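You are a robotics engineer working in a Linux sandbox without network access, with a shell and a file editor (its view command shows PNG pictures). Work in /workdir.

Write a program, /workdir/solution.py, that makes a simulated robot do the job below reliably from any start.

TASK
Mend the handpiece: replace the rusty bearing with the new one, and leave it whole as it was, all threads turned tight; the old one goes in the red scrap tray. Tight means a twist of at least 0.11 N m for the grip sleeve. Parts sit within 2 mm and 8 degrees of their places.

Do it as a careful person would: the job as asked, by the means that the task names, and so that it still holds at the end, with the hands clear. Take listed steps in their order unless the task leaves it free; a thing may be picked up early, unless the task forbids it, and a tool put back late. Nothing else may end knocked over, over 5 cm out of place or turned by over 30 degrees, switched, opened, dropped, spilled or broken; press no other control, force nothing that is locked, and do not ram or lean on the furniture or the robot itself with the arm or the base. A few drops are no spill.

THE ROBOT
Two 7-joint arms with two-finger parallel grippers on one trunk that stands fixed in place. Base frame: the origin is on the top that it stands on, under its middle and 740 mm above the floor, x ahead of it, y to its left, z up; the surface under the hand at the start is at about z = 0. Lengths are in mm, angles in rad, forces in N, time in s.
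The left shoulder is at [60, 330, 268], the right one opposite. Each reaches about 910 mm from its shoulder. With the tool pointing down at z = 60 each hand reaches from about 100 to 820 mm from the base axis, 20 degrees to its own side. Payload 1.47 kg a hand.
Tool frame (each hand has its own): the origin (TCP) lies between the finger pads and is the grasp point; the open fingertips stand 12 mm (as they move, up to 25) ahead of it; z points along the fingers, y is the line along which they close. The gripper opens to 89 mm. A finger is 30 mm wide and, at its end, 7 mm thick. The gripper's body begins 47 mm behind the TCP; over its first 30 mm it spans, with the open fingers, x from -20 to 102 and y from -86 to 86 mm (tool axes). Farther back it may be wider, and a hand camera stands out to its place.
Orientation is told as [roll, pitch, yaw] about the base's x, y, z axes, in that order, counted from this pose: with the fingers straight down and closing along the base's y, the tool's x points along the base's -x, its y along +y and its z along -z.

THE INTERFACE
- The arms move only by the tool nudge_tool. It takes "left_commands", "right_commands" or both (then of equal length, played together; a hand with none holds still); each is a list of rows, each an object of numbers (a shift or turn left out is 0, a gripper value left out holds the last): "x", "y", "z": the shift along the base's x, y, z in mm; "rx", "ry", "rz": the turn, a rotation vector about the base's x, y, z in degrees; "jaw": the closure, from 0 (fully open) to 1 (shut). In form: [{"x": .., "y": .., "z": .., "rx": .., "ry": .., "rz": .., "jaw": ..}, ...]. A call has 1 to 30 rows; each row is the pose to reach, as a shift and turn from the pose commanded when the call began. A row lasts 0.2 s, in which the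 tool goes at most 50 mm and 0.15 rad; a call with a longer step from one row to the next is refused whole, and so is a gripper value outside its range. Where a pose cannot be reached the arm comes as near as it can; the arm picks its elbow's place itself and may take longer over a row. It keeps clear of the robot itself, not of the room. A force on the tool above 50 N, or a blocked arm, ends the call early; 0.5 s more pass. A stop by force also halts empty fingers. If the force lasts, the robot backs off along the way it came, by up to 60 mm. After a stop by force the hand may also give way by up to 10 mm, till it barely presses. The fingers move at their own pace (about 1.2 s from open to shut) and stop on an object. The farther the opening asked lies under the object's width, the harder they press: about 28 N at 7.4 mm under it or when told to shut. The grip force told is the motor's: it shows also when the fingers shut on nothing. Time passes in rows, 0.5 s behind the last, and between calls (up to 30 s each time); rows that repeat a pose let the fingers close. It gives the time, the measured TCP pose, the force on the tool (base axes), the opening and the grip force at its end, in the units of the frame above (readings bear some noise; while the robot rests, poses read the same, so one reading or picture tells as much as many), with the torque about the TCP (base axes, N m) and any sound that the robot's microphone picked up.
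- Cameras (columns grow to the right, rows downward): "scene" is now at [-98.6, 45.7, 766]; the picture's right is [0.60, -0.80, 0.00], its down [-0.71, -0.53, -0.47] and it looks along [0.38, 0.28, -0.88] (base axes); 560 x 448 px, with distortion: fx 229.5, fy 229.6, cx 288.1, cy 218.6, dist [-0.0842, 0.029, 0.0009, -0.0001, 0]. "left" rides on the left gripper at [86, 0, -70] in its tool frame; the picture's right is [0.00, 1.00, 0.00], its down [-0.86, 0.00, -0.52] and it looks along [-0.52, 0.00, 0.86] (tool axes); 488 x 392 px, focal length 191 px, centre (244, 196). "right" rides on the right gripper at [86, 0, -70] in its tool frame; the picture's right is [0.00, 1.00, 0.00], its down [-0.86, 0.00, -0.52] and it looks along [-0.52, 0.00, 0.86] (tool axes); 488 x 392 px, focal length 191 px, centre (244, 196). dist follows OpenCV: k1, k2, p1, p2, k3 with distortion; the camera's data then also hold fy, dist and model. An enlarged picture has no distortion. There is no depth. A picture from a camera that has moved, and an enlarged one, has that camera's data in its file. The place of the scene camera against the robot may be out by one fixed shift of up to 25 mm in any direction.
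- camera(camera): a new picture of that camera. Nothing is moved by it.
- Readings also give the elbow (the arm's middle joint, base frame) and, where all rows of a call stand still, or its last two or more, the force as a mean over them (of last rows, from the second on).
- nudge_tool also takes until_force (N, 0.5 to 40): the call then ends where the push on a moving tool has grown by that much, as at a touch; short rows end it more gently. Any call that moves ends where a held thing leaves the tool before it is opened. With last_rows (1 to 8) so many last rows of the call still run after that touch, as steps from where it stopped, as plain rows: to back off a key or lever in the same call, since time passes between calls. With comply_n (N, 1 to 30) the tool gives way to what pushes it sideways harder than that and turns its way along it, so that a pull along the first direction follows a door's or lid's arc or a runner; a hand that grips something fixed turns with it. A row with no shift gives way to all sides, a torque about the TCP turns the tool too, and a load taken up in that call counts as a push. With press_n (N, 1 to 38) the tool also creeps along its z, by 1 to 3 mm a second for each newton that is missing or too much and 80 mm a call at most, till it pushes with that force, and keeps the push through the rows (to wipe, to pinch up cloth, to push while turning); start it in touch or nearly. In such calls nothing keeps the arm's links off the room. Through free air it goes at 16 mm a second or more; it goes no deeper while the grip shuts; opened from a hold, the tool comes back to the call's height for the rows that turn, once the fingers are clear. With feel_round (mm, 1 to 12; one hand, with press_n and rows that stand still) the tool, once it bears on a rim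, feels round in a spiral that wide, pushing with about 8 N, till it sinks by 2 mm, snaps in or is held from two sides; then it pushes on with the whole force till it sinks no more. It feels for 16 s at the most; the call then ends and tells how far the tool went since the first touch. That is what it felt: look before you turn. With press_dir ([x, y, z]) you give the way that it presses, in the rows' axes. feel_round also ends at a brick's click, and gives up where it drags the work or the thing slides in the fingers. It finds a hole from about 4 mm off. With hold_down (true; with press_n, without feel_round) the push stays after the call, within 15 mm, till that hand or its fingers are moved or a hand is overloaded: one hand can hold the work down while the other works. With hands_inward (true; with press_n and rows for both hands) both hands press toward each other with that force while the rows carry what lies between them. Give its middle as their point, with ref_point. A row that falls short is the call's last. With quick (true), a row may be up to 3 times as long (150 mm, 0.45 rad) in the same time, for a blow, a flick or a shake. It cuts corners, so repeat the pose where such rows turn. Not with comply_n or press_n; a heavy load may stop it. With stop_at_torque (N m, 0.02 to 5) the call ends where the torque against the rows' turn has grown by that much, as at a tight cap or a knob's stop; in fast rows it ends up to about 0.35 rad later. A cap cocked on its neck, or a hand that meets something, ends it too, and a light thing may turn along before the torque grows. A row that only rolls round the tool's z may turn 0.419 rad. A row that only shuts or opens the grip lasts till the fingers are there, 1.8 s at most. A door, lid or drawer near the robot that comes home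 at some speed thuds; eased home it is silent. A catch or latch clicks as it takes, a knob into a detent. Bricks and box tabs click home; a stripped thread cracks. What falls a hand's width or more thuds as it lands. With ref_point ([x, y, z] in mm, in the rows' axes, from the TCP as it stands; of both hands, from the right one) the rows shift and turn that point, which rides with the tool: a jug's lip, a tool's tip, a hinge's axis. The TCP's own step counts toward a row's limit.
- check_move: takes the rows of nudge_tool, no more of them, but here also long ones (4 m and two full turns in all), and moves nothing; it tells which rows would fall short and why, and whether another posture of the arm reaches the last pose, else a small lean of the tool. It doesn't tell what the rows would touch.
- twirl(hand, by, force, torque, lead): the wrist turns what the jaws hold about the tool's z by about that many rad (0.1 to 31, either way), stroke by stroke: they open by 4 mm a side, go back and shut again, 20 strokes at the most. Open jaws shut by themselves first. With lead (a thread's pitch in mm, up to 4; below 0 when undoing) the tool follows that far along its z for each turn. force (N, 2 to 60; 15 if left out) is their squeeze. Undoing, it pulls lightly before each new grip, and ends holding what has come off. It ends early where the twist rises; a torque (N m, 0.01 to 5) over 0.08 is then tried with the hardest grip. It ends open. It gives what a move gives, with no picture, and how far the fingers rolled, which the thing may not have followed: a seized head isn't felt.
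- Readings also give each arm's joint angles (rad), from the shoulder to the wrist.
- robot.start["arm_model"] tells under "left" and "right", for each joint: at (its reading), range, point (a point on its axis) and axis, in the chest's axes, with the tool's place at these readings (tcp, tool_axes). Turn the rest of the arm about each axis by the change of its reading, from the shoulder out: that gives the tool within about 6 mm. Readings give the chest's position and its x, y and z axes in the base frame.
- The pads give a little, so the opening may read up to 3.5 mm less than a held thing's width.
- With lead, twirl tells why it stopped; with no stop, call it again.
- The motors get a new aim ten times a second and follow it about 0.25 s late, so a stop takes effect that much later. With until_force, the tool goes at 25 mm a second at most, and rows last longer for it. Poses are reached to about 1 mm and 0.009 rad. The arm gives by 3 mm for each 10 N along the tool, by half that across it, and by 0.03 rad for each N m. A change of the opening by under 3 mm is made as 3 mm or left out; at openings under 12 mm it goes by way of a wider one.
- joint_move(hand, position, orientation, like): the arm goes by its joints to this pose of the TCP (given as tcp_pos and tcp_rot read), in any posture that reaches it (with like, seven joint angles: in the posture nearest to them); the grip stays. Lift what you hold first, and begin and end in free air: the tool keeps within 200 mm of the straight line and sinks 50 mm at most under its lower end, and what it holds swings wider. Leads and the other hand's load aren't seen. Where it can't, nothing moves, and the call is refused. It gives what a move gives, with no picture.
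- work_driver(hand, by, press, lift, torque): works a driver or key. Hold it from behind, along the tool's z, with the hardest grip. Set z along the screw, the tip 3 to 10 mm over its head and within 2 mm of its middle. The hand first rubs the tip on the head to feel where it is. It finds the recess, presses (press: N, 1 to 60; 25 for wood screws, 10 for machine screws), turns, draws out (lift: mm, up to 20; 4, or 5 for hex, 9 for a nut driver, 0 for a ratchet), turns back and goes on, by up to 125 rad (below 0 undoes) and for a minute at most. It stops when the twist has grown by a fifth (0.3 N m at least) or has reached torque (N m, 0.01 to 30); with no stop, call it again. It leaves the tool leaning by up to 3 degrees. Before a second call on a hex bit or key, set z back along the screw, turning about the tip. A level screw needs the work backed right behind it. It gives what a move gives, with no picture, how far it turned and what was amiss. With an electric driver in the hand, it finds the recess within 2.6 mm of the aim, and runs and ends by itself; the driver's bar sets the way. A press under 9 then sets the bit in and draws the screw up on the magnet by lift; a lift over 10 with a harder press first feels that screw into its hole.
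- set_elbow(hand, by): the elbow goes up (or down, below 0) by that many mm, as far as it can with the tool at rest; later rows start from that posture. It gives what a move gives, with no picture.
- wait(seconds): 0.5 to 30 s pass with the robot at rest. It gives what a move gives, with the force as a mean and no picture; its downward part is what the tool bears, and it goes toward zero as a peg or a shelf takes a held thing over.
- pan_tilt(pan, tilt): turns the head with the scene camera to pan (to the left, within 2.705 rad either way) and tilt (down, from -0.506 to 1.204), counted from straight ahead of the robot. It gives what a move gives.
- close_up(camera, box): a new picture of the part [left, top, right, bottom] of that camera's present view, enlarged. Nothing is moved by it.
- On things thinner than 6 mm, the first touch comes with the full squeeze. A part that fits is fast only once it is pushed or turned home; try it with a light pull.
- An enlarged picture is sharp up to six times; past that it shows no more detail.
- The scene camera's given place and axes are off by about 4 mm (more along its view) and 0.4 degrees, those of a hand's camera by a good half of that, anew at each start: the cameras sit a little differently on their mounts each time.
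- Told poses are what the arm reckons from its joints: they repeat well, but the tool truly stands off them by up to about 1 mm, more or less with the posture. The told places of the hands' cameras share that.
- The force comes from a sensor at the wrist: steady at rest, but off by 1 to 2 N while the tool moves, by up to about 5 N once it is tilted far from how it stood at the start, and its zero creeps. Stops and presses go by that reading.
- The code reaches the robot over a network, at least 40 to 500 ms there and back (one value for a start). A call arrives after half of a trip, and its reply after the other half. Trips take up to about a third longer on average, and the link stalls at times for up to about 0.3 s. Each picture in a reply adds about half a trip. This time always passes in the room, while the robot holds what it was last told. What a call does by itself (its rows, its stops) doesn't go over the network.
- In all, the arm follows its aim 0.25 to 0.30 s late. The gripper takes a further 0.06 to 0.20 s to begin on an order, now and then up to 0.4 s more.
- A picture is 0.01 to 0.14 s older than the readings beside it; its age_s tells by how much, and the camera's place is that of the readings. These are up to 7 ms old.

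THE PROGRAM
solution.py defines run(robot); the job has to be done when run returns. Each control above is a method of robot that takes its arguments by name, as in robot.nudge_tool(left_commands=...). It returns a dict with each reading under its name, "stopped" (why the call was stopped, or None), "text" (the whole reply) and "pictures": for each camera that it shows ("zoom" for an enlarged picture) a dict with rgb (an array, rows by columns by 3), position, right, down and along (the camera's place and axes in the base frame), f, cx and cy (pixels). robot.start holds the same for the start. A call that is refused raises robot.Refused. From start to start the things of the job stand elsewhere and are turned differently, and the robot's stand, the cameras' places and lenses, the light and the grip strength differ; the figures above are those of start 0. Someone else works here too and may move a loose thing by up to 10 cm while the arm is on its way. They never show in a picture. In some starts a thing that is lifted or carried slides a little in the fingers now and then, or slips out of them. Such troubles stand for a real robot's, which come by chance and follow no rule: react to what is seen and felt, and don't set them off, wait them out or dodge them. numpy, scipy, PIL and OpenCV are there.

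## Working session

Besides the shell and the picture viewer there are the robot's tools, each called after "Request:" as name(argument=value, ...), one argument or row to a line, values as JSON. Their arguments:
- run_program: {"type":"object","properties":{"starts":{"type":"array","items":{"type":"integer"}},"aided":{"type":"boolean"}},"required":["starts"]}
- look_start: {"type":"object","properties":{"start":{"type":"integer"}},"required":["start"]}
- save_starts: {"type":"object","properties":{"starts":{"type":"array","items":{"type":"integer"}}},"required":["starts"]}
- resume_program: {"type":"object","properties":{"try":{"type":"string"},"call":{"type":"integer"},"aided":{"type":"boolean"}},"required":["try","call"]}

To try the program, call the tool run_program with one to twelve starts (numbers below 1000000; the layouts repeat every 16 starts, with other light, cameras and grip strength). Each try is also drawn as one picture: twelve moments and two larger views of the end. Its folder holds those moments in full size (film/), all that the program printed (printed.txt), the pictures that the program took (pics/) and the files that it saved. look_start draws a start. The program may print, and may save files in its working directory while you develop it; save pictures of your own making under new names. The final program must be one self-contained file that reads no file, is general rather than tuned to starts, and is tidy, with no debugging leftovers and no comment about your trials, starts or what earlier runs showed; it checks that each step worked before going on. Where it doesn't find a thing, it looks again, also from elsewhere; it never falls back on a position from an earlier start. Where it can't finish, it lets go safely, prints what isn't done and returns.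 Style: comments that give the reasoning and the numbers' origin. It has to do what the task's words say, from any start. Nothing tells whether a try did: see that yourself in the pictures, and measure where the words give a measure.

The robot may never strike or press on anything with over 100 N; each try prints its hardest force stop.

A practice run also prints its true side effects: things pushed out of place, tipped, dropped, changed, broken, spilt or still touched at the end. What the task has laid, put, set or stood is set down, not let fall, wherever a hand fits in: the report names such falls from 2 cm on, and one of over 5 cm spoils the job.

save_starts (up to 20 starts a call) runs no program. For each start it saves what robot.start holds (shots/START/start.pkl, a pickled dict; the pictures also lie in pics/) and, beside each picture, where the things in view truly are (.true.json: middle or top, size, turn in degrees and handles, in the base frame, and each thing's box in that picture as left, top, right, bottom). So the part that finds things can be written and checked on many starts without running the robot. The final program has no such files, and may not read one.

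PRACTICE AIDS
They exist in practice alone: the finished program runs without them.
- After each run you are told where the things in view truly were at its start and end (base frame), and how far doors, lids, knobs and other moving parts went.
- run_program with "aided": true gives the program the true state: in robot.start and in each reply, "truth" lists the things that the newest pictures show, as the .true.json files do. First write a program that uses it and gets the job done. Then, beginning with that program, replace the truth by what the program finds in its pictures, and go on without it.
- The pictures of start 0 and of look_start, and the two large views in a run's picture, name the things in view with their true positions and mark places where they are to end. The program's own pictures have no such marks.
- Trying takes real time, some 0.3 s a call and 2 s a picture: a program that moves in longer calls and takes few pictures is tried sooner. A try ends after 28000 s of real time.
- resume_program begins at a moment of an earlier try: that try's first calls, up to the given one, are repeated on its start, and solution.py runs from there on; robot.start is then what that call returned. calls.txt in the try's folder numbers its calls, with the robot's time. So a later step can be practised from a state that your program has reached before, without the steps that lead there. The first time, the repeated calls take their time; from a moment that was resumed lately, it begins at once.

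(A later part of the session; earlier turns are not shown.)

View /workdir/pics/ends.png

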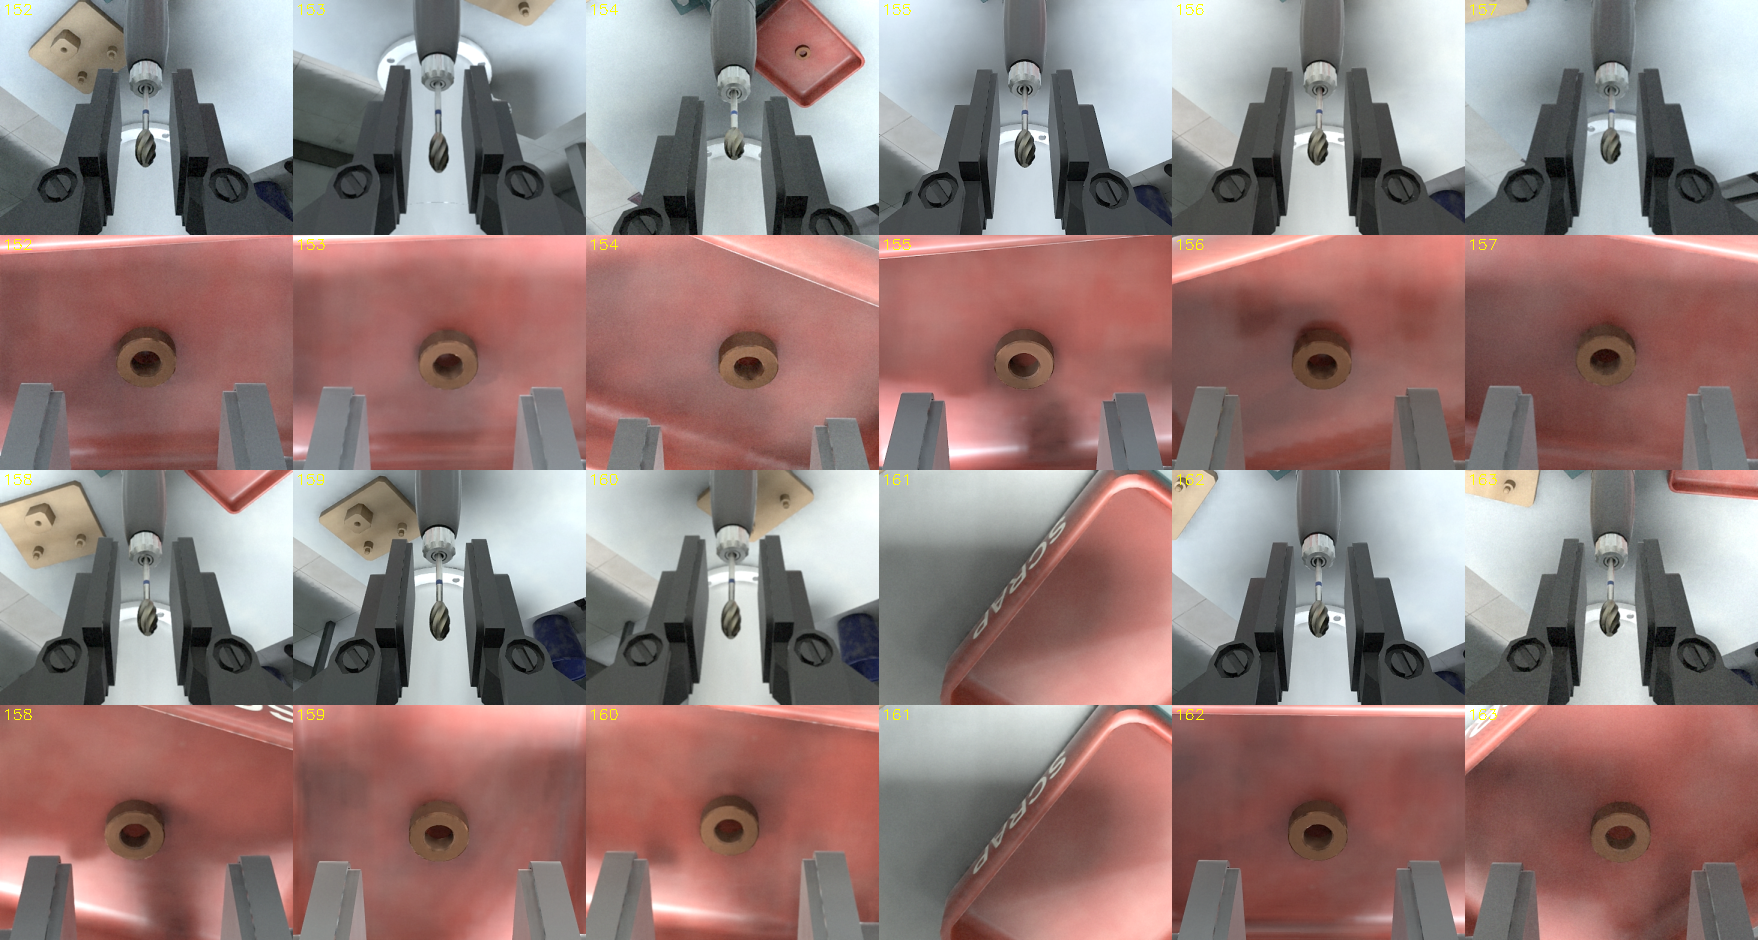

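View /workdir/pics/m155.png

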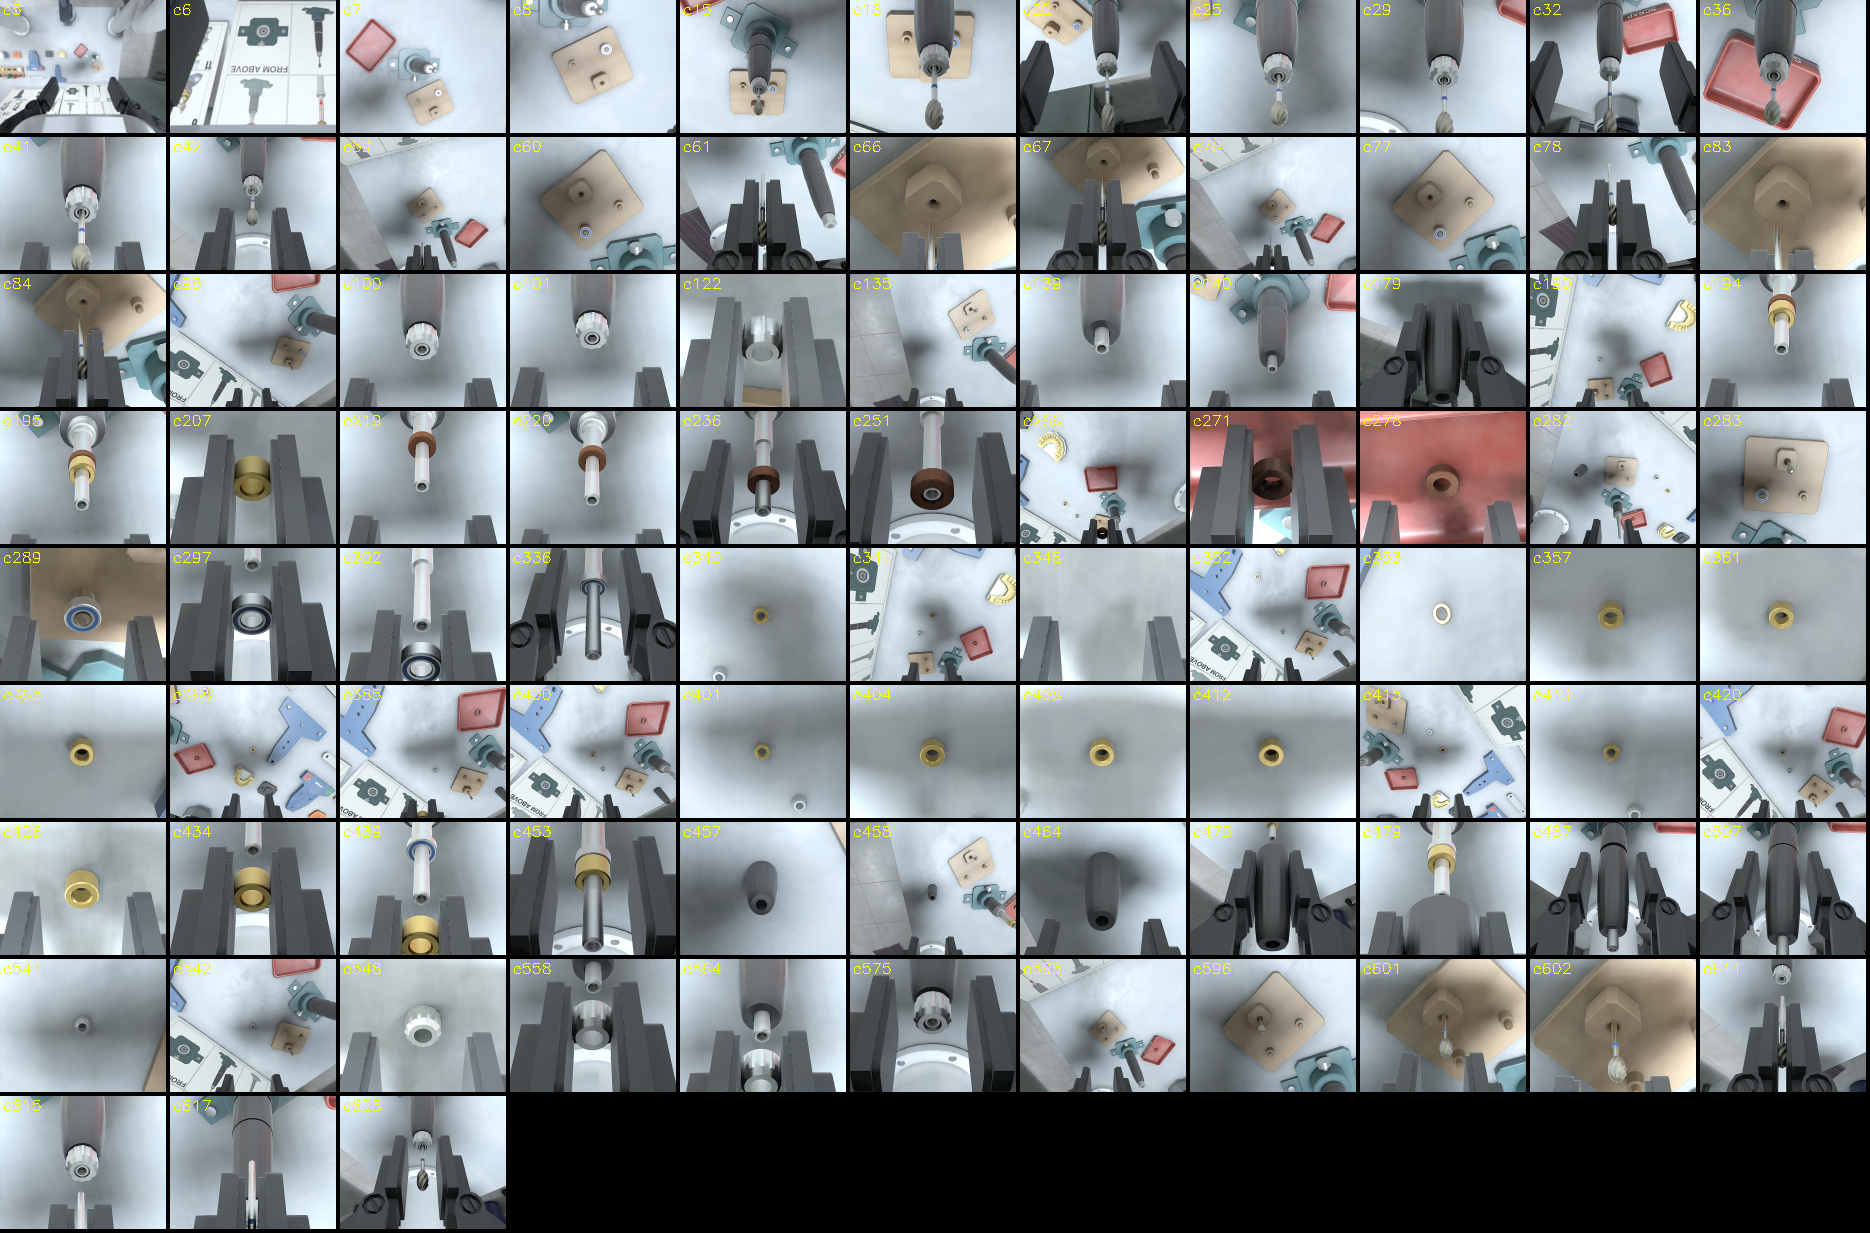

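View /workdir/pics/m163.png

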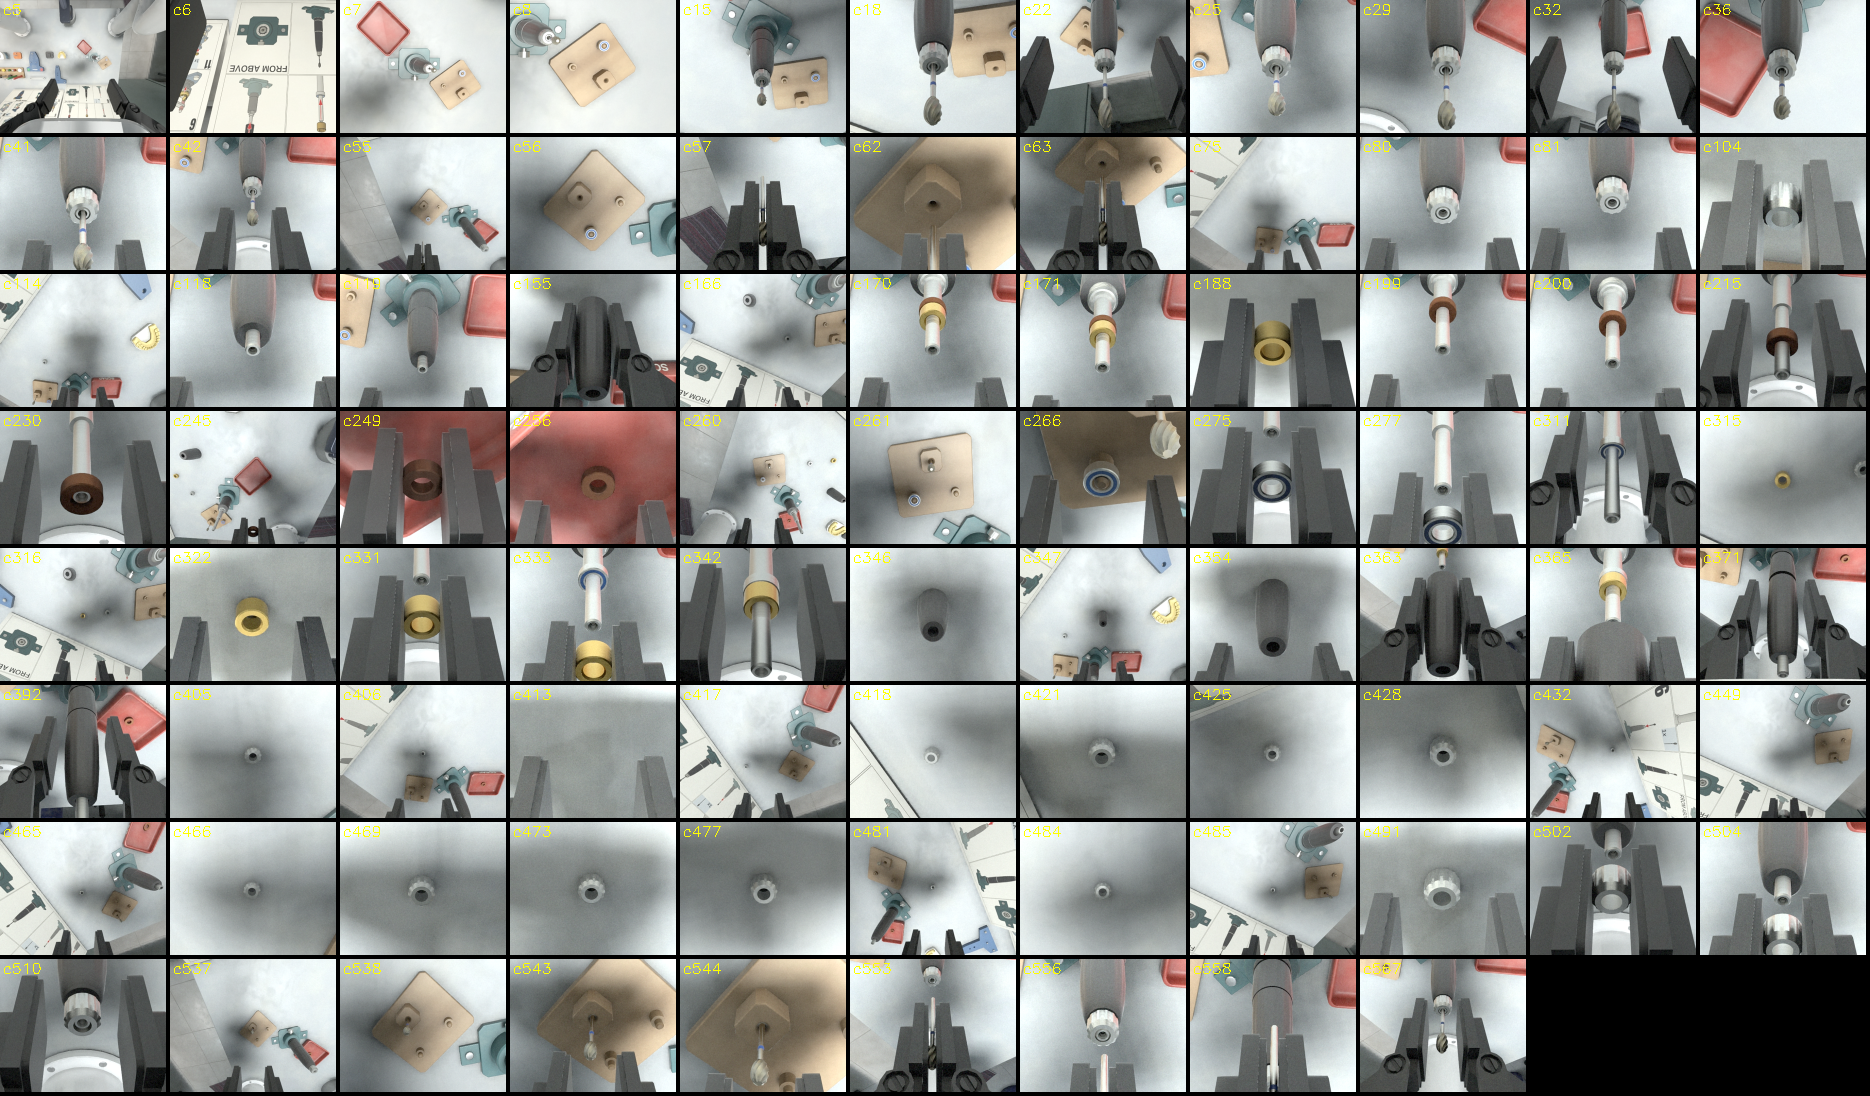

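```bash
cd /workdir; cmp solution.py dev/final_080.py && python3 -m py_compile solution.py && echo ok
```

```text
ok
```

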